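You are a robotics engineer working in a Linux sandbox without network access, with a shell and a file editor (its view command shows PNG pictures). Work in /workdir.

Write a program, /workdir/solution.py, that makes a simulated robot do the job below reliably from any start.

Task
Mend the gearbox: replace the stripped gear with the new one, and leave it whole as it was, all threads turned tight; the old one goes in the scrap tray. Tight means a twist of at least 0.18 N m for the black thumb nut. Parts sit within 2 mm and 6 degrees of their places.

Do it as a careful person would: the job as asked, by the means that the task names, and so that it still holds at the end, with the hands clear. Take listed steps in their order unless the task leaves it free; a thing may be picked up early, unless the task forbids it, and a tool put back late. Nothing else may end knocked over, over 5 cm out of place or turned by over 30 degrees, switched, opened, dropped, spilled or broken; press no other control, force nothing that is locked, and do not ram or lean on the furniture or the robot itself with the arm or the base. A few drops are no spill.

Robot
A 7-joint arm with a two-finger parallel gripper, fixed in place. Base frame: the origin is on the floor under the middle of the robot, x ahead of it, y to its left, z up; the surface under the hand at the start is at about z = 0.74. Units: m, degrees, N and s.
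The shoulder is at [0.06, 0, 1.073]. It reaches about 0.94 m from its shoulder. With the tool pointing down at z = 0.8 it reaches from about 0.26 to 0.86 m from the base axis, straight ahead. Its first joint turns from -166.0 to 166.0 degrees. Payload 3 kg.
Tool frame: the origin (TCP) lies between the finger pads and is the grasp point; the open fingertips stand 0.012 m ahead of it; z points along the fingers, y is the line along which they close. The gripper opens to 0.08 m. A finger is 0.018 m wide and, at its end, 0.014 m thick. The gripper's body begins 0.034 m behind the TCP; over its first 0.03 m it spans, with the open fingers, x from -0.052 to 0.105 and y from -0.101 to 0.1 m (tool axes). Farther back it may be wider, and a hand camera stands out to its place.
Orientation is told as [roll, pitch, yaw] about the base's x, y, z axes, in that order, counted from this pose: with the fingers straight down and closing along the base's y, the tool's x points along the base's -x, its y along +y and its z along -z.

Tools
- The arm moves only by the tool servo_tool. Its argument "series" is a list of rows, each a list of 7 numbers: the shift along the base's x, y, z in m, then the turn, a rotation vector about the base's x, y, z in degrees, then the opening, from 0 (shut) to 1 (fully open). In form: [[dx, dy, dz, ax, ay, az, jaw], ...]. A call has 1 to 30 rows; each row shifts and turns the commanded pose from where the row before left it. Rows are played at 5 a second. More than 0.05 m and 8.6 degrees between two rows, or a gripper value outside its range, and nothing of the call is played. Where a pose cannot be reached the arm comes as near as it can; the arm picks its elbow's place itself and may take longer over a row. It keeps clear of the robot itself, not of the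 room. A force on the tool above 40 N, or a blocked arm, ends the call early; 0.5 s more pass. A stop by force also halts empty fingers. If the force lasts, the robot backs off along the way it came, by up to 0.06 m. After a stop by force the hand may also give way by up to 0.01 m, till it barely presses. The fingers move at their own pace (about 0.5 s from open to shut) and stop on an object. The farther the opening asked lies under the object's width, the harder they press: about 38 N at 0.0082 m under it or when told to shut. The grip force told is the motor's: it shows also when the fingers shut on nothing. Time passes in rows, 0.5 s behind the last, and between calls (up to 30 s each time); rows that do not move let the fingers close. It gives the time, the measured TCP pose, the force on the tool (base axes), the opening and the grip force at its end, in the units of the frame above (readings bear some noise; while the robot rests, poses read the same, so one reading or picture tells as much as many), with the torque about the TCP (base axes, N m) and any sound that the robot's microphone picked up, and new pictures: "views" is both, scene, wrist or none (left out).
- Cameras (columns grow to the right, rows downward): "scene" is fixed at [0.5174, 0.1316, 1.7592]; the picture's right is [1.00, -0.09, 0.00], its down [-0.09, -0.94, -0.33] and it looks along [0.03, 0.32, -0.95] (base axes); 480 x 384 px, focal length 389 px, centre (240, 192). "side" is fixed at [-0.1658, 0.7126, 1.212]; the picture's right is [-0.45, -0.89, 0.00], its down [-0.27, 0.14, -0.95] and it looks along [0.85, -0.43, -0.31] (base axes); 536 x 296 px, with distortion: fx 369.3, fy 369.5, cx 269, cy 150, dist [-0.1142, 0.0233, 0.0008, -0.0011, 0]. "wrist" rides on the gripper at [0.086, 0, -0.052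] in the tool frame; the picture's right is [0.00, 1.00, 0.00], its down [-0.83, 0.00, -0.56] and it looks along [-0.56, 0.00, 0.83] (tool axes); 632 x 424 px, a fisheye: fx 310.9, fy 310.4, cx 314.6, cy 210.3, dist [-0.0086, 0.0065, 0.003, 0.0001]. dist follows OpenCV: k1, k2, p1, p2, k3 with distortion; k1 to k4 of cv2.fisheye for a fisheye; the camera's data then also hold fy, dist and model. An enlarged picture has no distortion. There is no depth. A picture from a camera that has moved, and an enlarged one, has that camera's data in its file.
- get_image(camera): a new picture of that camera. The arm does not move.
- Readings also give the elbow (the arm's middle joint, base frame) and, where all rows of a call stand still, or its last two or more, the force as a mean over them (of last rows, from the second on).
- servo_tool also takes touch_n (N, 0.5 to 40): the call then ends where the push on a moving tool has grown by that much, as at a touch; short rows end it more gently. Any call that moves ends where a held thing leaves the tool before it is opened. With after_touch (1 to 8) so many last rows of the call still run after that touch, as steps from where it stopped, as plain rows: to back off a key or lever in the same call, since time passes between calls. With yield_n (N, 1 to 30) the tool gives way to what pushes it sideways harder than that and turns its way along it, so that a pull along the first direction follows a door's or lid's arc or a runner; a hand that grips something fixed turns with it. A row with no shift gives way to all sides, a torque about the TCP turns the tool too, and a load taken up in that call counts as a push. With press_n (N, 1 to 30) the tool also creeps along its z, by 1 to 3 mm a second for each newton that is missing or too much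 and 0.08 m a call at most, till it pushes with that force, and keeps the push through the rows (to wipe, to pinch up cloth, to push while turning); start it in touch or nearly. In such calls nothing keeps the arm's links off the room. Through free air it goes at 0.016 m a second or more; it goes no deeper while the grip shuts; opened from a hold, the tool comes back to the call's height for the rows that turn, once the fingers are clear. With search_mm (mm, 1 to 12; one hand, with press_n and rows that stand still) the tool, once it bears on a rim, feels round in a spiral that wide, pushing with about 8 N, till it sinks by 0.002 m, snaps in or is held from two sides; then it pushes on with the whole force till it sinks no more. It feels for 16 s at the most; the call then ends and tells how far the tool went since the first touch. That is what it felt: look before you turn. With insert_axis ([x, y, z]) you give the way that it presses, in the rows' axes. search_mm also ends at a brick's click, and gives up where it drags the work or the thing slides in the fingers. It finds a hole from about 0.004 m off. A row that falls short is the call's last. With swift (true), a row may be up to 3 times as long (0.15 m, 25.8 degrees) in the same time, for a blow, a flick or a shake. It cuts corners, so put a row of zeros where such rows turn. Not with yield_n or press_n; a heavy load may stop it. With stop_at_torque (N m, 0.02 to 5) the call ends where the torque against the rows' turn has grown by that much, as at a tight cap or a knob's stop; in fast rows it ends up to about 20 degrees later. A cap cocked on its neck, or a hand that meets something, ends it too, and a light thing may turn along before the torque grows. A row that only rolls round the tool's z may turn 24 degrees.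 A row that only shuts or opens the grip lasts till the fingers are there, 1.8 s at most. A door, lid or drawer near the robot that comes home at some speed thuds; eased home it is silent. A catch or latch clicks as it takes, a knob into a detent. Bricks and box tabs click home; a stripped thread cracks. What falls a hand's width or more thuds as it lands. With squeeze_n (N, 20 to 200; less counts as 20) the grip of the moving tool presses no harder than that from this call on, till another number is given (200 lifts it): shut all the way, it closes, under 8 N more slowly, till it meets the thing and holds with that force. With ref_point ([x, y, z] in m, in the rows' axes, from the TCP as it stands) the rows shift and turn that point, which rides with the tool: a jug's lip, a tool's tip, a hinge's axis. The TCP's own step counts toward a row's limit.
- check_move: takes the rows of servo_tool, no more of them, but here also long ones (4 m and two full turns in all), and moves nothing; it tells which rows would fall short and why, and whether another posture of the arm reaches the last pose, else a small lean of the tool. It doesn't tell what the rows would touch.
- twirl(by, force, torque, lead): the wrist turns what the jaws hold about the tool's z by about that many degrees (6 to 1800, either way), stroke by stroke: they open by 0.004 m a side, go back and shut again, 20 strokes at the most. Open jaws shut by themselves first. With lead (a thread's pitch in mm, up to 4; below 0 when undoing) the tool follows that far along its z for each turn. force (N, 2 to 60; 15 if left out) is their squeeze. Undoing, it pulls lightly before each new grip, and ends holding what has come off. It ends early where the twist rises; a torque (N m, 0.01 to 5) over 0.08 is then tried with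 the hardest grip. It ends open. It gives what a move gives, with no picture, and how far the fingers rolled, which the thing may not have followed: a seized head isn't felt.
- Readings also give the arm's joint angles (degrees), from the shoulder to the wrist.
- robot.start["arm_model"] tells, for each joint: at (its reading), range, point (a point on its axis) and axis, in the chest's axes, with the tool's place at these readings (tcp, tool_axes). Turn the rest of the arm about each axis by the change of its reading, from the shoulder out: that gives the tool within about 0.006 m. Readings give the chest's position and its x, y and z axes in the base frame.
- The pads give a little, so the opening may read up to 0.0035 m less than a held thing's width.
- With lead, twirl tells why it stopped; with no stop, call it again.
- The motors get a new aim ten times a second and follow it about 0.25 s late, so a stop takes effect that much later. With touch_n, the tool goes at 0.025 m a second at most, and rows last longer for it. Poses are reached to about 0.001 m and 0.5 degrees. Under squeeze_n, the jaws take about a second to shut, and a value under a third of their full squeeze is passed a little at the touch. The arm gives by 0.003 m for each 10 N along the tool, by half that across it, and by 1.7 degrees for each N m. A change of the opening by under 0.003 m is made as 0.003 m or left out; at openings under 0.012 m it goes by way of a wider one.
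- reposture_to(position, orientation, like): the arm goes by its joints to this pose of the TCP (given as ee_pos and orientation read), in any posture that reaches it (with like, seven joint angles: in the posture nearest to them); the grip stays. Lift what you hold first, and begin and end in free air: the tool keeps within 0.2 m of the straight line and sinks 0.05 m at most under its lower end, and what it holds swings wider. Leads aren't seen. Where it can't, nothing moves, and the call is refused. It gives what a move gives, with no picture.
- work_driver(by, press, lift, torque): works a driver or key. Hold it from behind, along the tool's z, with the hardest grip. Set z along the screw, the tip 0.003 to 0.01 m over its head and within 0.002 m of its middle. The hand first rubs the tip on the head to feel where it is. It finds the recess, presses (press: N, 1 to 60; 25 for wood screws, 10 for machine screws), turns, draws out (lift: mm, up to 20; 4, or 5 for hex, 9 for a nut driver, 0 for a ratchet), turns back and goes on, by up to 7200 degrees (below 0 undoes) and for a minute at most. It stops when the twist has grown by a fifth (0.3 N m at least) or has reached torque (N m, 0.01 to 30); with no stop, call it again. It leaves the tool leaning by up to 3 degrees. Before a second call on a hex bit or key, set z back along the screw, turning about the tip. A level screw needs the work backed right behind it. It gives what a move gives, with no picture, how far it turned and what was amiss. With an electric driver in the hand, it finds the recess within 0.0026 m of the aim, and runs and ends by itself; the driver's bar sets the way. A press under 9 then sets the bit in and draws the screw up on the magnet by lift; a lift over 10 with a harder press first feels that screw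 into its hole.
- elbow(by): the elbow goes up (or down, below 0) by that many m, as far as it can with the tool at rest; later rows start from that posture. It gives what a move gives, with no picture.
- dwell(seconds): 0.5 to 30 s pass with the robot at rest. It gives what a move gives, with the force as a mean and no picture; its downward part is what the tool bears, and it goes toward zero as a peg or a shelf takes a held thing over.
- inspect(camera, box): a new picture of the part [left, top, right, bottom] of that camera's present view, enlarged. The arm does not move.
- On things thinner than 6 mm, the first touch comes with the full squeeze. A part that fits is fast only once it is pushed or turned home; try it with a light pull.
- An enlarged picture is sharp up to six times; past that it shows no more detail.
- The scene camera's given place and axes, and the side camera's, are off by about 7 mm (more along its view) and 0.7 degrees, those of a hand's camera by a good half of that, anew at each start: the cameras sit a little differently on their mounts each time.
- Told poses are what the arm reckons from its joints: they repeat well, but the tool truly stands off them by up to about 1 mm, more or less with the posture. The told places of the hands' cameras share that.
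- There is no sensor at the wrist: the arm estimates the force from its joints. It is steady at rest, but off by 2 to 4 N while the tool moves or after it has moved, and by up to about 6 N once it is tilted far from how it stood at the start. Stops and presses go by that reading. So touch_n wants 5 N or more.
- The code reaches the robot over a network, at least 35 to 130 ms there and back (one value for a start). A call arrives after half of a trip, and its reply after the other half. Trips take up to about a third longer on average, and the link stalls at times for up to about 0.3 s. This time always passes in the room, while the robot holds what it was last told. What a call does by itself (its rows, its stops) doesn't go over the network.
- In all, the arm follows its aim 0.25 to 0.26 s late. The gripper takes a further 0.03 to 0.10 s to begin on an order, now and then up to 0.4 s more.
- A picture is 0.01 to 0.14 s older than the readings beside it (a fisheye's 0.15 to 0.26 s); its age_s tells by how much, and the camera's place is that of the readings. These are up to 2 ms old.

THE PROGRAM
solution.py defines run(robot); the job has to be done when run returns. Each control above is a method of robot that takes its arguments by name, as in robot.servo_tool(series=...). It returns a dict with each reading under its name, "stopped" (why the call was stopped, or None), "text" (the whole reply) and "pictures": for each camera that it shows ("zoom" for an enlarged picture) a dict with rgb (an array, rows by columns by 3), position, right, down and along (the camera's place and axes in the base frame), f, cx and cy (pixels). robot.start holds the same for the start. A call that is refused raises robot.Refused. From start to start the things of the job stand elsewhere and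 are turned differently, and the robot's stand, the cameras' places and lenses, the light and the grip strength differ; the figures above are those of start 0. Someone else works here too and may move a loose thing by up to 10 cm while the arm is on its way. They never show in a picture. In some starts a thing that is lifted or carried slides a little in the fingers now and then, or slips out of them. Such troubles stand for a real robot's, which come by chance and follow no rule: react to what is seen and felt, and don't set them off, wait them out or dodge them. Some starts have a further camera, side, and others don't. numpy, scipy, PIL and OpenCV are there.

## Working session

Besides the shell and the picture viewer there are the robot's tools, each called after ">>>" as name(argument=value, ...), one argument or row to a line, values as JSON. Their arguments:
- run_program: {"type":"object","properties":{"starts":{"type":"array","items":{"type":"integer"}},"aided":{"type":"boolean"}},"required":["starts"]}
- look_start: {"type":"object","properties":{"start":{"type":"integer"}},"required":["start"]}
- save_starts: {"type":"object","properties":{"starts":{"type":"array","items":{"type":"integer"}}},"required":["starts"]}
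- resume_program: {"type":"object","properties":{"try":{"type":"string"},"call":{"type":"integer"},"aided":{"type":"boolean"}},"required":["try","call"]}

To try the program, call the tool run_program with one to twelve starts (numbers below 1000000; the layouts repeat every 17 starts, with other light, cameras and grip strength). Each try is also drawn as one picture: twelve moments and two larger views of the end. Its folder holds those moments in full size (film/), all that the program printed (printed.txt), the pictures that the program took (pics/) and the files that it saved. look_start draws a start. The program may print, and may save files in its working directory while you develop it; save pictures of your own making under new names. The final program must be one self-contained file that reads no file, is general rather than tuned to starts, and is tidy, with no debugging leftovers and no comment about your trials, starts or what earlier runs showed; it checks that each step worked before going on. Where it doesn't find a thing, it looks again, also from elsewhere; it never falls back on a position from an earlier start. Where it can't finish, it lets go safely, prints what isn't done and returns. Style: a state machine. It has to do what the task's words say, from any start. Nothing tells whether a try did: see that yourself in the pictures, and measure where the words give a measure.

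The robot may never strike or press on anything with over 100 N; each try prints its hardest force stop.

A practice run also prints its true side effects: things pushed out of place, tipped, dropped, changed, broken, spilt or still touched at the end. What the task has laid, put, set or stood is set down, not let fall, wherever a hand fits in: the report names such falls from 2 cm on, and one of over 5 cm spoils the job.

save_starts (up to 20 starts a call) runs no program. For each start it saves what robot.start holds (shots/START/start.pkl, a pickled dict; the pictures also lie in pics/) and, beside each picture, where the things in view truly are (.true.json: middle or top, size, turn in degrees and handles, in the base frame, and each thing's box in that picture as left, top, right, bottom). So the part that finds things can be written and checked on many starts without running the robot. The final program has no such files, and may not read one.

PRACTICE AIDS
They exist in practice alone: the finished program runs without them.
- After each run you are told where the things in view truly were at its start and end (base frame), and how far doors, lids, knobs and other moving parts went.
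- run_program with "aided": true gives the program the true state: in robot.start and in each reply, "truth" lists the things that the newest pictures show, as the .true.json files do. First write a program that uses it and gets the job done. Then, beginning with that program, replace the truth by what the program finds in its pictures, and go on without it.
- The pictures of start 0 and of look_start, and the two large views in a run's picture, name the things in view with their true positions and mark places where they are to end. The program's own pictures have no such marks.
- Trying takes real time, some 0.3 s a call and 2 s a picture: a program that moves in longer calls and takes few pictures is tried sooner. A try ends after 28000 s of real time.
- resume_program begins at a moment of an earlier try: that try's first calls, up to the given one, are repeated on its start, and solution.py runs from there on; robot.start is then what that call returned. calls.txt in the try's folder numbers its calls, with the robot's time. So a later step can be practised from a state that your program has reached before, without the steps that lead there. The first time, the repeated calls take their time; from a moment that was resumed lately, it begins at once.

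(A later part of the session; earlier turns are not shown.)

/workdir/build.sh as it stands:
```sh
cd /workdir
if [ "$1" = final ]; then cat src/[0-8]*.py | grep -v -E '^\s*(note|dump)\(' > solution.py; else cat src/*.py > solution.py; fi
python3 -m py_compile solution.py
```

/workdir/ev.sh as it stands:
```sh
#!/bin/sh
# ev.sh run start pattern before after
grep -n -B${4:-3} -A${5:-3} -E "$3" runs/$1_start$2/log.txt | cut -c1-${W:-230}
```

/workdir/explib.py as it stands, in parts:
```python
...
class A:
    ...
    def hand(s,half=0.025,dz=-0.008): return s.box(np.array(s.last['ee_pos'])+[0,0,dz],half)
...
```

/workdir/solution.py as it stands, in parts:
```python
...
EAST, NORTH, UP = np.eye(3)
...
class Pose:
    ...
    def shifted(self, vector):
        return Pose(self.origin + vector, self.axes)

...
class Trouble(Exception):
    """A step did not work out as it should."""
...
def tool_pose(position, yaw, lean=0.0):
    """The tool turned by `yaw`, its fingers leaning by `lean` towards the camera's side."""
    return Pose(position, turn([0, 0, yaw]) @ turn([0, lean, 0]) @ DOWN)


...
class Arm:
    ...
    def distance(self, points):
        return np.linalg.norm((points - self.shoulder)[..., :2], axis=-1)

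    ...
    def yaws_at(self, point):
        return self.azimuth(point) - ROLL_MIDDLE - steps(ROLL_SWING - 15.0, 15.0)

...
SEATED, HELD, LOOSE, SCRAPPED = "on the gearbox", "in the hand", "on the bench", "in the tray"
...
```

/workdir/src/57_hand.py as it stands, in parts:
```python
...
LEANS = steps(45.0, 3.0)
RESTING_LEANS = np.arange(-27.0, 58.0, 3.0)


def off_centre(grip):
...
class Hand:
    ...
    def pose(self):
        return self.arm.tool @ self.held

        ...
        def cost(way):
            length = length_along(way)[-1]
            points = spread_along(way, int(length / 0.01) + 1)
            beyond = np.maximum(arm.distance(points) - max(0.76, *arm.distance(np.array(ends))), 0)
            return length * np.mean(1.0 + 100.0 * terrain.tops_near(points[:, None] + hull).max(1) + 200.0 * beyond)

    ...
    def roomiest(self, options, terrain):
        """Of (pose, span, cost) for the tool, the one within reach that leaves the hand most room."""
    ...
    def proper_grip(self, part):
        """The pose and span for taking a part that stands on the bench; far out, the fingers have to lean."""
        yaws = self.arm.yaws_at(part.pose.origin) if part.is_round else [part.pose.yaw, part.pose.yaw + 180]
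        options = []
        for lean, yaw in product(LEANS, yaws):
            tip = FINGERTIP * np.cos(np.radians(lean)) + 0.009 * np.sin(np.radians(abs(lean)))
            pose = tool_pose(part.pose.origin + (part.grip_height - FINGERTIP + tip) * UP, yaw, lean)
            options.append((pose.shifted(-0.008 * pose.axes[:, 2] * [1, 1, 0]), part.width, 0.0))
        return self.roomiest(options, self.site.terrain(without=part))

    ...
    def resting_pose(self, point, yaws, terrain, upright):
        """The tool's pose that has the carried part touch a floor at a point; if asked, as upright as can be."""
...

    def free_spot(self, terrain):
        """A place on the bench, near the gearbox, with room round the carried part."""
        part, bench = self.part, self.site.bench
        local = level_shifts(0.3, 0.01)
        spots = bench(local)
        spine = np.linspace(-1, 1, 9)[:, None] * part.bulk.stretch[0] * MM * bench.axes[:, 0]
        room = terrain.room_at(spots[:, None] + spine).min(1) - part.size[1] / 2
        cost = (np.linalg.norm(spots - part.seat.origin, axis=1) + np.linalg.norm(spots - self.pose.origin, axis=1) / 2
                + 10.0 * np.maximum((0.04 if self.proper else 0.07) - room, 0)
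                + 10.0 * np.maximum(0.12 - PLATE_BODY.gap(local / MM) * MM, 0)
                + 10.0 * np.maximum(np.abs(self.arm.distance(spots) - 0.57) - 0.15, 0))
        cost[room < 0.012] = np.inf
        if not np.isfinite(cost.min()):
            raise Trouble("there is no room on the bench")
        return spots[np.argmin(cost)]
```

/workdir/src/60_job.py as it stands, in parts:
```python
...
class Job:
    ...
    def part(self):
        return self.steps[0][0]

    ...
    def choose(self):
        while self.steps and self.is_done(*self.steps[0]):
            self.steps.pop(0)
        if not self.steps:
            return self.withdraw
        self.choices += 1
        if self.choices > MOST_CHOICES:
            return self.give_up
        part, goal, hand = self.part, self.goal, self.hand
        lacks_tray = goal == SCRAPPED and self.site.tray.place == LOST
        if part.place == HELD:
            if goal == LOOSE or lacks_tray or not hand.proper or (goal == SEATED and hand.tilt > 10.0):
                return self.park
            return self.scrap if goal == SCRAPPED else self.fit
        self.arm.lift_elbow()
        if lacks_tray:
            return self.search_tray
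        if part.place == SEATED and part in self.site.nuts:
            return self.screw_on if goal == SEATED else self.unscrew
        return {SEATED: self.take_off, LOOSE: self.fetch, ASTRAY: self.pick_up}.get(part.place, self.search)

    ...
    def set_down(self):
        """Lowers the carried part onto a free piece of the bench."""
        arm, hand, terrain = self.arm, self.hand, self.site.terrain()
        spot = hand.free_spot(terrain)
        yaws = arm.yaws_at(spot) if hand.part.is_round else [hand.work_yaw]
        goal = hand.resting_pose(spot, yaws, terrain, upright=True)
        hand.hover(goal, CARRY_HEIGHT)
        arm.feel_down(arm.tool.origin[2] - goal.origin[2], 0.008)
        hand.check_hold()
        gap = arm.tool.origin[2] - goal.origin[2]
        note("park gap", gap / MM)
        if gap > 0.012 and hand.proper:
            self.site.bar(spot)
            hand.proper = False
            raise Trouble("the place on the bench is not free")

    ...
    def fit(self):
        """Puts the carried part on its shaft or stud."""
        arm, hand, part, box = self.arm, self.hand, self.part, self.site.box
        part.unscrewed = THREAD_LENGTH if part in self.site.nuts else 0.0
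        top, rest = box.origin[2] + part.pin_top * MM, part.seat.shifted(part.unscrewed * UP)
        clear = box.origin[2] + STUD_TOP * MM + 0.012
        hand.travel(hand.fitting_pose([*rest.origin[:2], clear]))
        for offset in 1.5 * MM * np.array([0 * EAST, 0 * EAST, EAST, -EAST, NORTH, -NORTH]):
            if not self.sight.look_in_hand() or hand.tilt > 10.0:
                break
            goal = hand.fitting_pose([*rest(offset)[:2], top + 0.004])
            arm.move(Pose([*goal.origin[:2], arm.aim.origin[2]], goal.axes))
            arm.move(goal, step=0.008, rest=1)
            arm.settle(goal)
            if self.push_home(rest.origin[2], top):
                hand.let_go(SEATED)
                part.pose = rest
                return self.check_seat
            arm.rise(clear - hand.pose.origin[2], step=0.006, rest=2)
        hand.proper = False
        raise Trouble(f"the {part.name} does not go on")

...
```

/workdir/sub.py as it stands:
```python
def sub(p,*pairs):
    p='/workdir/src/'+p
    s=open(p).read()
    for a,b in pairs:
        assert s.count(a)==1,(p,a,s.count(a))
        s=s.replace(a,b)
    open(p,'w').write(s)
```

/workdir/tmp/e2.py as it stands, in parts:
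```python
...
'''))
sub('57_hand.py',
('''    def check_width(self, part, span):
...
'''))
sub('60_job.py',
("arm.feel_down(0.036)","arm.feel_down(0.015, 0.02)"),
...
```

```bash
cd /workdir; W=210 sh ev.sh 026 1001 "passed its limit" 4 3; W=190 sh ev.sh 026 1009 "met something" 10 0 | grep -v dump; grep -n "examine top\|look top" runs/026_start1009/log.txt | cut -c1-150; grep -n -m2 "plan" runs/026_start1011/log.txt | cut -c1-150
```

```text
122-   # look top plate [0.056  0.2317 0.    ] [0.0133 0.7401 0.7905] 0.849
123-   @ dump 4 look
124-91 servo {'n': 3} 233.8 [0.0129, 0.7395, 0.8391] [0.1, 0.1, 179.8] F [0.38, -0.32, -0.86] Mz -0.02 w 0.0459 0.0 j 81 16 -78 e1.21 
125-92 servo {'touch_n': 8.0, 'n': 17} 237.8 [0.0132, 0.7397, 0.8041] [0.1, 0.1, 179.8] F [-0.8, 2.4, 0.8] Mz -0.04 w 0.0459 0.0 j 81 16 -77 e1.19 
126:93 servo {'squeeze_n': 32.0, 'n': 1} 238.7 [0.0135, 0.7406, 0.8043] [0.2, 0.1, 179.8] F [-0.76, 3.74, -0.26] Mz 0.02 w 0.0338 11.6 j 81 16 -77 e1.18 stopped in row 1: the force on the tool passed its limit 
127-94 servo {'n': 1} 239.5 [0.0135, 0.7406, 0.8043] [0.2, 0.1, 179.8] F [-1.49, 1.52, -0.64] Mz 0.01 w 0.0337 29.8 j 81 16 -77 e1.18 
128-   # PICK top plate
129-95 servo {'n': 5} 241.1 [0.0131, 0.74, 0.8284] [0.1, 0.1, 179.8] F [-1.4, -0.1, -3.5] Mz -0.03 w 0.0337 30.0 j 81 17 -77 e1.20 
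350-   # STATE fetch top plate
351-   # plan [-0.0906 -0.2109 -0.0365] roll -116.4 lean 0.0 span 0.034 over 0.0 crowd 0.675 cost 0.675
352-211 servo {'n': 16} 498.2 [0.2719, 0.4288, 0.7987] [0.2, 0.2, -179.9] F [0.8, -0.21, 1.38] Mz 0.06 w 0.0659 0.0 j 49 12 -106 e1.34 
353-212 inspect {'camera': 'wrist', 'box': [100, 14, 510, 424]}
354-   # look top plate [-0.006   0.1874  0.    ] [0.2716 0.4287 0.7402] 0.904 0.692
356-   # plan [-0.0906 -0.2107 -0.0365] roll -115.935 lean 0.0 span 0.034 over 0.0 crowd 0.675 cost 0.676
357-213 servo {'n': 5} 502.8 [0.2719, 0.4286, 0.7871] [0.2, 0.2, -179.9] F [0.55, -0.45, 0.97] Mz 0.02 w 0.0458 0.0 j 50 11 -105 e1.33 
358-214 servo {'n': 3} 504.0 [0.2719, 0.4287, 0.7872] [0.2, 0.2, -179.9] F [0.16, -0.22, 1.01] Mz 0.02 w 0.0458 0.1 j 50 11 -105 e1.33 
359-215 servo {'touch_n': 8.0, 'n': 16} 507.3 [0.2714, 0.4286, 0.7602] [0.1, 0.1, -179.9] F [0.3, 0.0, 2.8] Mz 0.0 w 0.0458 0.1 j 51 9 -103 e1.32 stopped in row 13: TOUCH
360:   # SETBACK the fingers met something over the top plate
122:   # look top plate [0.0147 0.0383 0.    ] [0.3617 0.6397 0.7902] 0.928
354:   # look top plate [-0.006   0.1874  0.    ] [0.2716 0.4287 0.7402] 0.904 0.692
380:   # examine top plate [-0.1617 -0.1827 -0.05  ] [-0.1607 -0.1826 -0.0458] tilt 0.987 0.95
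388:   # look top plate [-0.0728 -0.21    0.    ] [0.2014 0.4564 0.7402] 0.906 0.66
415:   # look top plate [-0.0873  0.1626 -0.089 ] [0.3616 0.6398 0.7901] 0.933
67:   # plan [-0.1104  0.1299 -0.035 ] roll -94.966 lean 3.0 span 0.025 over 0.0 crowd 7.5 cost 10.748
110:   # plan [ 0.11   -0.13   -0.0355] roll -94.998 lean 0.0 span 0.025 over 0.0 crowd 0.0 cost 0.102
```

```bash
cd /workdir; python3 - <<'E'
from sub import sub
sub('57_hand.py',
('''    def free_spot(self, terrain):
        """A place on the bench, near the gearbox, with room round the carried part."""
''','''    def free_spot(self, terrain):
        """A place on the bench, near the gearbox, with room round the carried part and for an upright hand over it."""
'''),
('''                + 10.0 * np.maximum(np.abs(self.arm.distance(spots) - 0.57) - 0.15, 0))
        cost[room < 0.012] = np.inf
        if not np.isfinite(cost.min()):
            raise Trouble("there is no room on the bench")
        return spots[np.argmin(cost)]
''','''                + 10.0 * np.maximum(np.abs(self.arm.distance(spots) - 0.57) - 0.15, 0))
        if self.proper and self.tilt > MOST_TILT:
            cost[np.linalg.norm(spots - part.pose.origin, axis=1) < 0.08] += 0.3
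        best = [k for k in np.argsort(cost) if room[k] >= 0.012][:300]
        if not best:
            raise Trouble("there is no room on the bench")
        options = [(tool_pose(spots[k] + part.grip_height * UP, yaw), part.width, 50.0 * cost[k])
                   for k in best for yaw in self.parking_yaws(spots[k])[::2]]
        return self.roomiest(options, terrain)[0].origin - part.grip_height * UP

    def parking_yaws(self, spot):
        return self.arm.yaws_at(spot) if self.part.is_round else [self.work_yaw]
'''),
("options.append((pose.shifted(-0.008 * pose.axes[:, 2] * [1, 1, 0]), part.width, 0.0))",
 "options.append((pose.shifted(-0.008 * pose.axes[:, 2] * [1, 1, 0]), part.width, 6.0 * (abs(lean) > MOST_TILT)))"),
('''RESTING_LEANS = np.arange(-27.0, 58.0, 3.0)
''','''RESTING_LEANS = np.arange(-27.0, 58.0, 3.0)
MOST_TILT = 10.0                # of a part in the fingers that is to be fitted
'''))
sub('57_hand.py',
('''            options.append((pose.shifted(-0.008 * pose.axes[:, 2] * [1, 1, 0]), part.width, 6.0 * (abs(lean) > MOST_TILT)))
''','''            pose = pose.shifted(-0.008 * pose.axes[:, 2] * [1, 1, 0])
            options.append((pose, part.width, 6.0 * (abs(lean) > MOST_TILT)))
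'''))
sub('60_job.py',
('''        yaws = arm.yaws_at(spot) if hand.part.is_round else [hand.work_yaw]
        goal = hand.resting_pose(spot, yaws, terrain, upright=True)
''','''        goal = hand.resting_pose(spot, hand.parking_yaws(spot), terrain, upright=True)
'''),
("(goal == SEATED and hand.tilt > 10.0)","(goal == SEATED and hand.tilt > MOST_TILT)"),
("or hand.tilt > 10.0:","or hand.tilt > MOST_TILT:"))
E
sh build.sh final; awk 'length>120 {print FILENAME":"NR": "length": "$0}' solution.py; python3 tmp/unused.py | grep -v bright; sh build.sh; grep -h "plan" runs/026_*/log.txt | awk '{for(i=1;i<=NF;i++) if($i=="crowd" && $(i+1)>3) c++} END {print c, NR}'; for s in 1000 1001 1002 1003 1004 1005 1006 1007 1008 1009 1010; do grep -A1 "STATE park" runs/026_start$s/log.txt | grep plan | sed -E 's/.*\[ *([-0-9.]+) +([-0-9.]+) .*lean ([0-9.]+).*crowd ([0-9.]+).*/\1,\2 l\3 c\4/' | tr '\n' ';'; echo; done
```

```text
8 496
-0.16,-0.1 l0.0 c1.5;0.11,-0.13 l0.0 c0.0;-0.0298,-0.14 l0.0 c1.5;-0.0096,-0.22 l0.0 c0.0;0.1696,-0.1099 l0.0 c0.0;
-0.16,-0.1 l0.0 c1.5;0.11,-0.13 l0.0 c0.0;-0.0298,-0.14 l0.0 c1.5;-0.0097,-0.22 l0.0 c0.0;0.0804,-0.19 l0.0 c0.0;
-0.16,-0.1 l0.0 c1.5;0.11,-0.13 l0.0 c0.0;-0.03,-0.14 l0.0 c1.5;-0.0099,-0.22 l0.0 c0.0;0.16,-0.1 l0.0 c0.0;
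-0.1599,-0.1 l0.0 c1.5;0.16,-0.1 l0.0 c0.0;-0.,-0.14 l0.0 c0.675;-0.14,-0.15 l0.0 c0.0;0.1302,-0.15 l0.0 c0.0;0.2373,-0.0967 l30.0 c0.0;
-0.16,-0.1 l0.0 c1.5;0.16,-0.1 l0.0 c0.0;0.0903,-0.17 l0.0 c0.0;-0.1204,-0.17 l0.0 c0.0;-0.0297,-0.2 l0.0 c0.0;
-0.16,-0.1 l0.0 c1.5;0.19,-0.05 l0.0 c0.0;-0.0798,-0.17 l0.0 c0.0;0.1392,-0.12 l0.0 c0.0;0.0895,-0.18 l0.0 c0.0;
-0.16,-0.1 l0.0 c0.071;0.16,-0.1 l0.0 c0.0;-0.001,-0.14 l0.0 c0.664;-0.0104,-0.22 l0.0 c0.0;0.1302,-0.15 l0.0 c0.0;
-0.16,-0.1 l0.0 c1.5;0.16,-0.1 l0.0 c0.0;-0.0797,-0.17 l0.0 c0.0;0.0499,-0.22 l0.0 c0.0;0.1303,-0.1599 l0.0 c0.0;
-0.16,-0.1 l0.0 c1.5;0.16,-0.1 l0.0 c0.0;-0.0005,-0.14 l0.0 c1.5;-0.0095,-0.22 l0.0 c0.0;0.1295,-0.1501 l0.0 c0.0;
-0.07,-0.14 l0.0 c0.0;0.18,-0.11 l0.0 c0.0;-0.0901,-0.21 l0.0 c0.625;0.0501,-0.24 l0.0 c0.0;-0.0195,-0.14 l0.0 c0.028;
-0.1599,-0.1 l0.0 c1.5;0.19,-0.05 l0.0 c0.0;-0.0206,-0.14 l0.0 c1.5;-0.0111,-0.2201 l0.0 c0.0;0.0896,-0.19 l0.0 c0.0;
```

>>> run_program(
  starts=[1011,1012,1013,1014,1015,1016,1017,1018,1019,1020,1021,1028],
)

```text
start 1011: the program ran to its end; ended at 745 s after 320 calls; force stops 1, the hardest at 40 N; side effects: none; picture: runs/027_start1011/film.png
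truly, at the start (base frame, m): new gear middle [0.651, 0.14, 0.75], turned -170.0 degrees; double gear middle [0.64, -0.008, 0.774], turned -90.0 degrees; input pinion middle [0.64, 0.026, 0.774], turned -90.0 degrees; gearbox top plate middle [0.64, -0.013, 0.794], turned -90.0 degrees; black thumb nut middle [0.64, 0.055, 0.805], turned -90.0 degrees; black thumb nut middle [0.64, -0.081, 0.805], turned -90.0 degrees; stripped gear middle [0.64, -0.042, 0.77], turned -90.0 degrees; scrap tray top [0.625, -0.22, 0.744], turned 33.0 degrees; long side board middle [0.535, 0.298, 0.761], turned -90.0 degrees; long side board middle [0.579, 0.298, 0.761], turned -90.0 degrees; mudguard middle [0.635, 0.303, 0.756], turned -90.0 degrees; mudguard middle [0.693, 0.303, 0.756], turned -90.0 degrees; short end board middle [0.747, 0.312, 0.756], turned 0.0 degrees; canopy hoop middle [0.795, 0.171, 0.763], turned -90.0 degrees; canopy hoop middle [0.795, 0.215, 0.763], turned -90.0 degrees
truly, at the end (base frame, m): new gear middle [0.64, -0.042, 0.77], turned -144.0 degrees; double gear middle [0.64, -0.007, 0.774], turned -89.0 degrees; input pinion middle [0.64, 0.026, 0.774], turned -90.0 degrees; gearbox top plate middle [0.64, -0.012, 0.794], turned -90.0 degrees; black thumb nut middle [0.64, 0.055, 0.805], turned 37.0 degrees; black thumb nut middle [0.64, -0.081, 0.805], turned 64.0 degrees; stripped gear middle [0.621, -0.216, 0.754], turned 149.0 degrees; scrap tray top [0.625, -0.22, 0.744], turned 33.0 degrees; long side board middle [0.535, 0.298, 0.761], turned -90.0 degrees; long side board middle [0.579, 0.298, 0.761], turned -90.0 degrees; mudguard middle [0.635, 0.303, 0.756], turned -90.0 degrees; canopy hoop middle [0.795, 0.171, 0.763], turned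 -90.0 degrees; scrap tray middle [0.625, -0.22, 0.751], turned 33.0 degrees; mudguard middle [0.693, 0.303, 0.756], turned -90.0 degrees; canopy hoop middle [0.795, 0.215, 0.763], turned -90.0 degrees; gearbox leaflet middle [0.883, -0.131, 0.873], turned -101.0 degrees
The gearbox is mended: the new gear is in, both nuts are tight, the old gear is in the tray.

start 1012: the program ran to its end; ended at 778 s after 317 calls; force stops 0; side effects: none; picture: runs/027_start1012/film.png
truly, at the start (base frame, m): new gear middle [0.821, 0.047, 0.75], turned 105.0 degrees; double gear middle [0.74, -0.057, 0.774], turned -90.0 degrees; input pinion middle [0.74, -0.023, 0.774], turned -90.0 degrees; gearbox top plate middle [0.74, -0.062, 0.794], turned -90.0 degrees; black thumb nut middle [0.74, 0.006, 0.805], turned -90.0 degrees; black thumb nut middle [0.74, -0.13, 0.805], turned -90.0 degrees; stripped gear middle [0.74, -0.092, 0.77], turned -90.0 degrees; scrap tray top [0.607, -0.223, 0.744], turned 67.0 degrees; long side board middle [0.635, 0.248, 0.761], turned -90.0 degrees; long side board middle [0.679, 0.248, 0.761], turned -90.0 degrees; mudguard middle [0.735, 0.253, 0.756], turned -90.0 degrees; mudguard middle [0.793, 0.253, 0.756], turned -90.0 degrees; trailer frame middle [0.735, 0.54, 0.767], turned -90.0 degrees
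truly, at the end (base frame, m): new gear middle [0.74, -0.092, 0.77], turned 126.0 degrees; double gear middle [0.74, -0.057, 0.774], turned -90.0 degrees; input pinion middle [0.74, -0.023, 0.774], turned -90.0 degrees; gearbox top plate middle [0.74, -0.063, 0.794], turned -90.0 degrees; black thumb nut middle [0.74, 0.006, 0.805], turned 32.0 degrees; black thumb nut middle [0.74, -0.13, 0.805], turned 66.0 degrees; stripped gear middle [0.601, -0.222, 0.754], turned -47.0 degrees; scrap tray top [0.607, -0.223, 0.744], turned 67.0 degrees; scrap tray middle [0.607, -0.223, 0.751], turned 67.0 degrees; long side board middle [0.635, 0.248, 0.761], turned -90.0 degrees; long side board middle [0.679, 0.248, 0.761], turned -90.0 degrees; mudguard middle [0.735, 0.253, 0.756], turned -90.0 degrees
The gearbox is mended: the new gear is in, both nuts are tight, the old gear is in the tray.

start 1013: the program ran to its end; ended at 782 s after 322 calls; force stops 0; side effects: none; picture: runs/027_start1013/film.png
truly, at the start (base frame, m): new gear middle [0.15, 0.579, 0.75], turned 99.0 degrees; double gear middle [0.058, 0.74, 0.774], turned 0.0 degrees; input pinion middle [0.024, 0.74, 0.774], turned 0.0 degrees; gearbox top plate middle [0.063, 0.74, 0.794], turned 0.0 degrees; black thumb nut middle [-0.005, 0.74, 0.805], turned 0.0 degrees; black thumb nut middle [0.131, 0.74, 0.805], turned 0.0 degrees; stripped gear middle [0.093, 0.74, 0.77], turned 0.0 degrees; scrap tray top [0.233, 0.754, 0.744], turned -9.0 degrees
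truly, at the end (base frame, m): new gear middle [0.093, 0.74, 0.77], turned 107.0 degrees; double gear middle [0.058, 0.74, 0.774], turned 0.0 degrees; input pinion middle [0.024, 0.74, 0.774], turned 0.0 degrees; gearbox top plate middle [0.063, 0.74, 0.794], turned -1.0 degrees; black thumb nut middle [-0.005, 0.74, 0.805], turned 120.0 degrees; black thumb nut middle [0.131, 0.74, 0.805], turned 34.0 degrees; stripped gear middle [0.234, 0.749, 0.754], turned 52.0 degrees; scrap tray top [0.233, 0.754, 0.744], turned -9.0 degrees; long side board middle [-0.247, 0.635, 0.761], turned 0.0 degrees; long side board middle [-0.247, 0.679, 0.761], turned 0.0 degrees
The gearbox is mended: the new gear is in, both nuts are tight, the old gear is in the tray.

start 1014: the program ran to its end; ended at 802 s after 332 calls; force stops 0; side effects: none; picture: runs/027_start1014/film.png
truly, at the start (base frame, m): new gear middle [0.142, 0.844, 0.75], turned -159.0 degrees; double gear middle [0.058, 0.74, 0.774], turned 0.0 degrees; input pinion middle [0.024, 0.74, 0.774], turned 0.0 degrees; gearbox top plate middle [0.063, 0.74, 0.794], turned 0.0 degrees; black thumb nut middle [-0.005, 0.74, 0.805], turned 0.0 degrees; black thumb nut middle [0.131, 0.74, 0.805], turned 0.0 degrees; stripped gear middle [0.093, 0.74, 0.77], turned 0.0 degrees; scrap tray top [0.248, 0.81, 0.744], turned 0.0 degrees
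truly, at the end (base frame, m): new gear middle [0.093, 0.74, 0.77], turned 127.0 degrees; double gear middle [0.058, 0.74, 0.774], turned 0.0 degrees; input pinion middle [0.024, 0.74, 0.774], turned 0.0 degrees; gearbox top plate middle [0.062, 0.74, 0.794], turned 0.0 degrees; black thumb nut middle [-0.005, 0.74, 0.805], turned 121.0 degrees; black thumb nut middle [0.131, 0.74, 0.805], turned 173.0 degrees; stripped gear middle [0.248, 0.807, 0.754], turned -82.0 degrees; scrap tray top [0.248, 0.81, 0.744], turned 0.0 degrees; long side board middle [-0.247, 0.635, 0.761], turned 0.0 degrees; long side board middle [-0.247, 0.679, 0.761], turned 0.0 degrees
The gearbox is mended: the new gear is in, both nuts are tight, the old gear is in the tray.

start 1015: the program ran to its end; ended at 712 s after 307 calls; force stops 0; side effects: none; picture: runs/027_start1015/film.png
truly, at the start (base frame, m): new gear middle [0.267, 0.771, 0.75], turned -60.0 degrees; double gear middle [0.058, 0.69, 0.774], turned 0.0 degrees; input pinion middle [0.024, 0.69, 0.774], turned 0.0 degrees; gearbox top plate middle [0.063, 0.69, 0.794], turned 0.0 degrees; black thumb nut middle [-0.005, 0.69, 0.805], turned 0.0 degrees; black thumb nut middle [0.131, 0.69, 0.805], turned 0.0 degrees; stripped gear middle [0.093, 0.69, 0.77], turned 0.0 degrees; scrap tray top [0.249, 0.545, 0.744], turned -33.0 degrees; long side board middle [-0.247, 0.585, 0.761], turned 0.0 degrees; long side board middle [-0.247, 0.629, 0.761], turned 0.0 degrees
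truly, at the end (base frame, m): new gear middle [0.093, 0.69, 0.77], turned -110.0 degrees; double gear middle [0.058, 0.69, 0.774], turned 0.0 degrees; input pinion middle [0.024, 0.69, 0.774], turned 0.0 degrees; gearbox top plate middle [0.063, 0.69, 0.794], turned 0.0 degrees; black thumb nut middle [-0.005, 0.69, 0.805], turned 116.0 degrees; black thumb nut middle [0.131, 0.69, 0.805], turned 160.0 degrees; stripped gear middle [0.249, 0.54, 0.754], turned 31.0 degrees; scrap tray top [0.249, 0.545, 0.744], turned -33.0 degrees; scrap tray middle [0.249, 0.545, 0.751], turned -33.0 degrees; long side board middle [-0.247, 0.585, 0.761], turned 0.0 degrees; long side board middle [-0.247, 0.629, 0.761], turned 0.0 degrees; mudguard middle [-0.252, 0.685, 0.756], turned 0.0 degrees
The gearbox is mended: the new gear is in, both nuts are tight, the old gear is in the tray.

start 1016: the program ran to its end; ended at 733 s after 303 calls; force stops 0; side effects: none; picture: runs/027_start1016/film.png
truly, at the start (base frame, m): new gear middle [0.804, -0.117, 0.75], turned -91.0 degrees; double gear middle [0.69, -0.208, 0.774], turned -90.0 degrees; input pinion middle [0.69, -0.174, 0.774], turned -90.0 degrees; gearbox top plate middle [0.69, -0.213, 0.794], turned -90.0 degrees; black thumb nut middle [0.69, -0.145, 0.805], turned -90.0 degrees; black thumb nut middle [0.69, -0.281, 0.805], turned -90.0 degrees; stripped gear middle [0.69, -0.242, 0.77], turned -90.0 degrees; scrap tray top [0.76, -0.397, 0.744], turned -90.0 degrees; long side board middle [0.585, 0.098, 0.761], turned -90.0 degrees; long side board middle [0.629, 0.098, 0.761], turned -90.0 degrees
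truly, at the end (base frame, m): new gear middle [0.69, -0.243, 0.77], turned 33.0 degrees; double gear middle [0.69, -0.207, 0.774], turned -90.0 degrees; input pinion middle [0.69, -0.174, 0.774], turned -90.0 degrees; gearbox top plate middle [0.69, -0.213, 0.794], turned -90.0 degrees; black thumb nut middle [0.69, -0.144, 0.805], turned 51.0 degrees; black thumb nut middle [0.69, -0.28, 0.805], turned 85.0 degrees; stripped gear middle [0.757, -0.396, 0.754], turned -175.0 degrees; scrap tray top [0.76, -0.398, 0.744], turned -90.0 degrees; long side board middle [0.585, 0.098, 0.761], turned -90.0 degrees; long side board middle [0.629, 0.098, 0.761], turned -90.0 degrees; mudguard middle [0.685, 0.103, 0.756], turned -90.0 degrees; mudguard middle [0.743, 0.103, 0.756], turned -90.0 degrees; canopy hoop middle [0.845, -0.029, 0.763], turned -90.0 degrees; canopy hoop middle [0.845, 0.015, 0.763], turned -90.0 degrees; short end board middle [0.797, 0.112, 0.756], turned 0.0 degrees
The gearbox is mended: the new gear is in, both nuts are tight, the old gear is in the tray.

start 1017: the program ran to its end; ended at 893 s after 355 calls; force stops 1, the hardest at 40 N; side effects: none; picture: runs/027_start1017/film.png
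truly, at the start (base frame, m): new gear middle [0.366, 0.707, 0.75], turned -23.0 degrees; double gear middle [0.208, 0.74, 0.774], turned 0.0 degrees; input pinion middle [0.174, 0.74, 0.774], turned 0.0 degrees; gearbox top plate middle [0.213, 0.74, 0.794], turned 0.0 degrees; black thumb nut middle [0.145, 0.74, 0.805], turned 0.0 degrees; black thumb nut middle [0.281, 0.74, 0.805], turned 0.0 degrees; stripped gear middle [0.243, 0.74, 0.77], turned 0.0 degrees; scrap tray top [0.398, 0.81, 0.744], turned 0.0 degrees; long side board middle [-0.097, 0.635, 0.761], turned 0.0 degrees; long side board middle [-0.097, 0.679, 0.761], turned 0.0 degrees; mudguard middle [-0.102, 0.735, 0.756], turned 0.0 degrees
truly, at the end (base frame, m): new gear middle [0.243, 0.74, 0.77], turned 10.0 degrees; double gear middle [0.208, 0.74, 0.774], turned 0.0 degrees; input pinion middle [0.174, 0.74, 0.774], turned 0.0 degrees; gearbox top plate middle [0.213, 0.74, 0.794], turned 0.0 degrees; black thumb nut middle [0.145, 0.74, 0.805], turned 159.0 degrees; black thumb nut middle [0.281, 0.74, 0.805], turned 163.0 degrees; stripped gear middle [0.397, 0.808, 0.754], turned 42.0 degrees; scrap tray top [0.398, 0.81, 0.744], turned 0.0 degrees; long side board middle [-0.097, 0.635, 0.761], turned 0.0 degrees; long side board middle [-0.097, 0.679, 0.761], turned 0.0 degrees; mudguard middle [-0.102, 0.735, 0.756], turned 0.0 degrees
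Setback in scrap: the scrap tray is not where it was
Setback in fetch: the top plate is not where it was
The gearbox is mended: the new gear is in, both nuts are tight, the old gear is in the tray.

start 1018: the program ran to its end; ended at 749 s after 311 calls; force stops 0; side effects: none; picture: runs/027_start1018/film.png
truly, at the start (base frame, m): new gear middle [0.222, 0.67, 0.75], turned 9.0 degrees; double gear middle [0.008, 0.74, 0.774], turned 0.0 degrees; input pinion middle [-0.026, 0.74, 0.774], turned 0.0 degrees; gearbox top plate middle [0.013, 0.74, 0.794], turned 0.0 degrees; black thumb nut middle [-0.055, 0.74, 0.805], turned 0.0 degrees; black thumb nut middle [0.081, 0.74, 0.805], turned 0.0 degrees; stripped gear middle [0.043, 0.74, 0.77], turned 0.0 degrees; scrap tray top [0.198, 0.81, 0.744], turned 0.0 degrees
truly, at the end (base frame, m): new gear middle [0.043, 0.74, 0.77], turned 2.0 degrees; double gear middle [0.008, 0.74, 0.774], turned 0.0 degrees; input pinion middle [-0.026, 0.74, 0.774], turned 0.0 degrees; gearbox top plate middle [0.013, 0.74, 0.794], turned 0.0 degrees; black thumb nut middle [-0.055, 0.74, 0.805], turned 116.0 degrees; black thumb nut middle [0.081, 0.74, 0.805], turned 49.0 degrees; stripped gear middle [0.199, 0.809, 0.754], turned 70.0 degrees; scrap tray top [0.198, 0.81, 0.744], turned 0.0 degrees; long side board middle [-0.297, 0.635, 0.761], turned 0.0 degrees
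The gearbox is mended: the new gear is in, both nuts are tight, the old gear is in the tray.

start 1019: the program ran to its end; ended at 776 s after 321 calls; force stops 0; side effects: none; picture: runs/027_start1019/film.png
truly, at the start (base frame, m): new gear middle [0.335, 0.577, 0.75], turned -131.0 degrees; double gear middle [0.108, 0.64, 0.774], turned 0.0 degrees; input pinion middle [0.074, 0.64, 0.774], turned 0.0 degrees; gearbox top plate middle [0.113, 0.64, 0.794], turned 0.0 degrees; black thumb nut middle [0.045, 0.64, 0.805], turned 0.0 degrees; black thumb nut middle [0.181, 0.64, 0.805], turned 0.0 degrees; stripped gear middle [0.143, 0.64, 0.77], turned 0.0 degrees; scrap tray top [0.298, 0.71, 0.744], turned 0.0 degrees; long side board middle [-0.197, 0.535, 0.761], turned 0.0 degrees; long side board middle [-0.197, 0.579, 0.761], turned 0.0 degrees; mudguard middle [-0.202, 0.635, 0.756], turned 0.0 degrees; mudguard middle [-0.202, 0.693, 0.756], turned 0.0 degrees
truly, at the end (base frame, m): new gear middle [0.143, 0.64, 0.77], turned -125.0 degrees; double gear middle [0.108, 0.64, 0.774], turned 0.0 degrees; input pinion middle [0.074, 0.64, 0.774], turned 0.0 degrees; gearbox top plate middle [0.113, 0.64, 0.794], turned 0.0 degrees; black thumb nut middle [0.045, 0.64, 0.805], turned 124.0 degrees; black thumb nut middle [0.181, 0.64, 0.805], turned 149.0 degrees; stripped gear middle [0.298, 0.706, 0.754], turned 61.0 degrees; scrap tray top [0.298, 0.71, 0.744], turned 0.0 degrees; long side board middle [-0.197, 0.535, 0.761], turned 0.0 degrees; long side board middle [-0.197, 0.579, 0.761], turned 0.0 degrees; mudguard middle [-0.202, 0.635, 0.756], turned 0.0 degrees; mudguard middle [-0.202, 0.693, 0.756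], turned 0.0 degrees; canopy hoop middle [-0.071, 0.795, 0.763], turned 0.0 degrees
The gearbox is mended: the new gear is in, both nuts are tight, the old gear is in the tray.

start 1020: the program ran to its end; ended at 754 s after 323 calls; force stops 0; side effects: none; picture: runs/027_start1020/film.png
truly, at the start (base frame, m): new gear middle [0.765, 0.503, 0.75], turned -29.0 degrees; double gear middle [0.635, 0.483, 0.774], turned -45.0 degrees; input pinion middle [0.611, 0.507, 0.774], turned -45.0 degrees; gearbox top plate middle [0.638, 0.479, 0.794], turned -45.0 degrees; black thumb nut middle [0.59, 0.527, 0.805], turned -45.0 degrees; black thumb nut middle [0.686, 0.431, 0.805], turned -45.0 degrees; stripped gear middle [0.659, 0.458, 0.77], turned -45.0 degrees; scrap tray top [0.818, 0.398, 0.744], turned -45.0 degrees; long side board middle [0.345, 0.624, 0.761], turned -45.0 degrees; long side board middle [0.376, 0.655, 0.761], turned -45.0 degrees
truly, at the end (base frame, m): new gear middle [0.66, 0.458, 0.77], turned -145.0 degrees; double gear middle [0.634, 0.483, 0.774], turned -45.0 degrees; input pinion middle [0.611, 0.507, 0.774], turned -45.0 degrees; gearbox top plate middle [0.639, 0.479, 0.794], turned -45.0 degrees; black thumb nut middle [0.59, 0.527, 0.805], turned 89.0 degrees; black thumb nut middle [0.686, 0.431, 0.805], turned 111.0 degrees; stripped gear middle [0.813, 0.393, 0.754], turned -147.0 degrees; scrap tray top [0.819, 0.398, 0.744], turned -45.0 degrees; long side board middle [0.345, 0.624, 0.761], turned -45.0 degrees; long side board middle [0.376, 0.655, 0.761], turned -45.0 degrees
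The gearbox is mended: the new gear is in, both nuts are tight, the old gear is in the tray.

start 1021: the program ran to its end; ended at 786 s after 324 calls; force stops 0; side effects: none; picture: runs/027_start1021/film.png
truly, at the start (base frame, m): new gear middle [0.556, 0.389, 0.75], turned -100.0 degrees; double gear middle [0.67, 0.447, 0.774], turned -45.0 degrees; input pinion middle [0.646, 0.471, 0.774], turned -45.0 degrees; gearbox top plate middle [0.674, 0.444, 0.794], turned -45.0 degrees; black thumb nut middle [0.625, 0.492, 0.805], turned -45.0 degrees; black thumb nut middle [0.722, 0.396, 0.805], turned -45.0 degrees; stripped gear middle [0.695, 0.422, 0.77], turned -45.0 degrees; scrap tray top [0.854, 0.362, 0.744], turned -45.0 degrees
truly, at the end (base frame, m): new gear middle [0.695, 0.423, 0.77], turned -44.0 degrees; double gear middle [0.67, 0.447, 0.774], turned -46.0 degrees; input pinion middle [0.646, 0.471, 0.774], turned -45.0 degrees; gearbox top plate middle [0.674, 0.443, 0.794], turned -45.0 degrees; black thumb nut middle [0.625, 0.492, 0.805], turned 101.0 degrees; black thumb nut middle [0.722, 0.396, 0.805], turned 117.0 degrees; stripped gear middle [0.85, 0.359, 0.754], turned 14.0 degrees; scrap tray top [0.854, 0.363, 0.744], turned -45.0 degrees; long side board middle [0.38, 0.589, 0.761], turned -45.0 degrees; long side board middle [0.411, 0.62, 0.761], turned -45.0 degrees; mudguard middle [0.447, 0.663, 0.756], turned -45.0 degrees
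The gearbox is mended: the new gear is in, both nuts are tight, the old gear is in the tray.

start 1028: the program ran to its end; ended at 777 s after 317 calls; force stops 0; side effects: none; picture: runs/027_start1028/film.png
truly, at the start (base frame, m): new gear middle [0.651, 0.14, 0.75], turned -170.0 degrees; double gear middle [0.64, -0.007, 0.774], turned -90.0 degrees; input pinion middle [0.64, 0.027, 0.774], turned -90.0 degrees; gearbox top plate middle [0.64, -0.012, 0.794], turned -90.0 degrees; black thumb nut middle [0.64, 0.056, 0.805], turned -90.0 degrees; black thumb nut middle [0.64, -0.08, 0.805], turned -90.0 degrees; stripped gear middle [0.64, -0.042, 0.77], turned -90.0 degrees; scrap tray top [0.625, -0.22, 0.744], turned 33.0 degrees; long side board middle [0.535, 0.298, 0.761], turned -90.0 degrees; long side board middle [0.579, 0.298, 0.761], turned -90.0 degrees; scrap tray middle [0.625, -0.22, 0.751], turned 33.0 degrees; mudguard middle [0.635, 0.303, 0.756], turned -90.0 degrees; canopy hoop middle [0.795, 0.172, 0.763], turned -90.0 degrees; mudguard middle [0.693, 0.303, 0.756], turned -90.0 degrees
truly, at the end (base frame, m): new gear middle [0.64, -0.042, 0.77], turned -143.0 degrees; double gear middle [0.64, -0.007, 0.774], turned -90.0 degrees; input pinion middle [0.64, 0.027, 0.774], turned -90.0 degrees; gearbox top plate middle [0.64, -0.012, 0.794], turned -90.0 degrees; black thumb nut middle [0.64, 0.056, 0.805], turned 22.0 degrees; black thumb nut middle [0.64, -0.08, 0.805], turned 65.0 degrees; stripped gear middle [0.619, -0.219, 0.754], turned -76.0 degrees; scrap tray top [0.625, -0.22, 0.744], turned 33.0 degrees; long side board middle [0.535, 0.298, 0.761], turned -90.0 degrees; long side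 board middle [0.579, 0.298, 0.761], turned -90.0 degrees; mudguard middle [0.635, 0.303, 0.756], turned -90.0 degrees; canopy hoop middle [0.795, 0.172, 0.763], turned -90.0 degrees; scrap tray middle [0.625, -0.22, 0.751], turned 33.0 degrees; mudguard middle [0.693, 0.303, 0.756], turned -90.0 degrees; canopy hoop middle [0.795, 0.216, 0.763], turned -90.0 degrees; gearbox leaflet middle [0.883, -0.131, 0.873], turned -101.0 degrees
Setback in fetch: the spacer is not where it was
The gearbox is mended: the new gear is in, both nuts are tight, the old gear is in the tray.
```

```bash
cd /workdir; cp -r src old/src_027; python3 st.py 27 | cut -c1-250; W=200 sh ev.sh 027 1011 "passed its limit" 2 1;  W=200 sh ev.sh 027 1017 "passed its limit" 2 1; W=200 sh ev.sh 027 1017 "look scrap" 0 1; grep -c leant runs/02[67]*/log.txt | grep -v ":0"
```

```text
1011 t745 held 151s 2.9m minq 0.68 l:stripped 0.70 l:scrap tr gaps [0.2, 0.3, 0.3, 0.3, 0.3, 0.1] | FORCE@96
1012 t778 held 148s 2.9m minq 0.63 l:stripped 0.66 l:stripped gaps [0.2, 0.5, 0.7, -0.1, 0.7, 0.7] | 
1013 t782 held 148s 2.7m minq 0.64 l:stripped 0.66 l:stripped gaps [0.3, 0.2, 0.1, -0.6, 0.0, 0.2] | 
1014 t802 held 165s 3.1m minq 0.64 l:stripped 0.68 l:stripped gaps [0.4, 0.1, 32.9, 0.1, -0.2, 0.2, 0.8] | 
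1015 t712 held 153s 2.8m minq 0.72 l:stripped 0.78 l:stripped gaps [0.5, 0.4, 0.4, -0.5, 0.3, 0.2] | 
1016 t733 held 148s 2.8m minq 0.65 l:stripped 0.66 l:stripped gaps [0.2, 0.4, 0.3, 0.4, 0.3, 0.4] | 
1017 t893 held 170s 3.3m minq 0.22 l:top plat 0.69 l:stripped gaps [0.2, -0.2, 0.1, -0.3, 0.2, 0.2] | !the scrap tray is not where it was; off top plate [ 8. 12.  0.]; !the top plate is not where it was; FORCE@240
1018 t748 held 156s 2.9m minq 0.64 l:stripped 0.66 l:stripped gaps [0.5, 0.1, 0.1, -0.2, 0.5, 0.4] | 
1019 t776 held 152s 2.8m minq 0.68 l:stripped 0.70 l:stripped gaps [-0.1, -0.2, -0.1, -1.0, -0.1, -0.0] | 
1020 t754 held 162s 3.2m minq 0.68 l:stripped 0.73 l:stripped gaps [0.2, 0.2, 0.2, -0.2, 0.5, -0.3] | 
1021 t786 held 154s 2.9m minq 0.67 l:stripped 0.69 l:scrap tr gaps [-0.4, 0.3, 0.1, -0.0, -0.3, 0.4] | 
1028 t777 held 147s 2.7m minq 0.11 l:spacer 0.57 l:stripped gaps [0.4, 0.4, 0.1, -0.0, 0.6, 0.1] | off spacer [ 3. -6.  0.]; !the spacer is not where it was; off double ge [5. 5. 0.]
134-   # plan [ 0.0198 -0.16   -0.0362] roll -94.612 lean 0.0 span 0.034 over 0.0 crowd 0.0 cost 0.0
135-95 servo {'n': 13} 239.1 [0.4788, -0.0327, 0.7894] [0.1, 0.1, 89.8] F [0.05, -0.11, -0.27] Mz 0.08 w 0.0335 34.0 j -16 9 -85 e1.35 
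136:96 servo {'touch_n': 6.0, 'n': 25} 243.1 [0.4796, -0.0326, 0.7544] [0.2, 0.1, 89.8] F [-0.8, -0.6, 1.5] Mz 0.16 w 0.0335 34.5 j -13 5 -82 e1.33 stopped in row 18: the force on the tool passed its 
137-   # park gap 0.2
422-238 servo {'n': 3} 624.0 [0.1567, 0.5662, 0.7876] [-0.2, -0.1, -179.3] F [0.32, 0.41, 0.53] Mz 0.12 w 0.0461 0.1 j 74 5 -96 e1.30 
423-239 servo {'touch_n': 8.0, 'n': 16} 627.7 [0.1568, 0.5668, 0.7544] [-0.2, -0.1, -179.3] F [1.3, 0.1, 0.9] Mz 0.02 w 0.0461 0.1 j 74 5 -95 e1.28 
424:240 servo {'squeeze_n': 32.0, 'n': 1} 628.7 [0.1568, 0.5668, 0.7546] [-0.2, -0.1, -179.3] F [1.18, -0.64, 2.88] Mz -0.01 w 0.0339 6.3 j 74 5 -95 e1.28 stopped in row 1: the force on the tool passe
425-241 servo {'n': 1} 629.5 [0.1568, 0.5667, 0.7546] [-0.1, -0.1, -179.3] F [1.85, 0.19, 0.89] Mz -0.05 w 0.0336 28.4 j 74 5 -95 e1.28 
200:   # look scrap tray [-3.9305 -3.2323  0.    ] [0.3965 0.8104 0.7406] 0.715
201-   @ dump 8 look
--
244:   # look scrap tray [-2.3651 -3.1571  0.    ] [0.3971 0.8104 0.7406] 0.829
245-   @ dump 11 look
--
256:   # look scrap tray [0.08   0.4535 0.    ] [0.3972 0.8109 0.7406] 0.762
257-   @ dump 12 look
```

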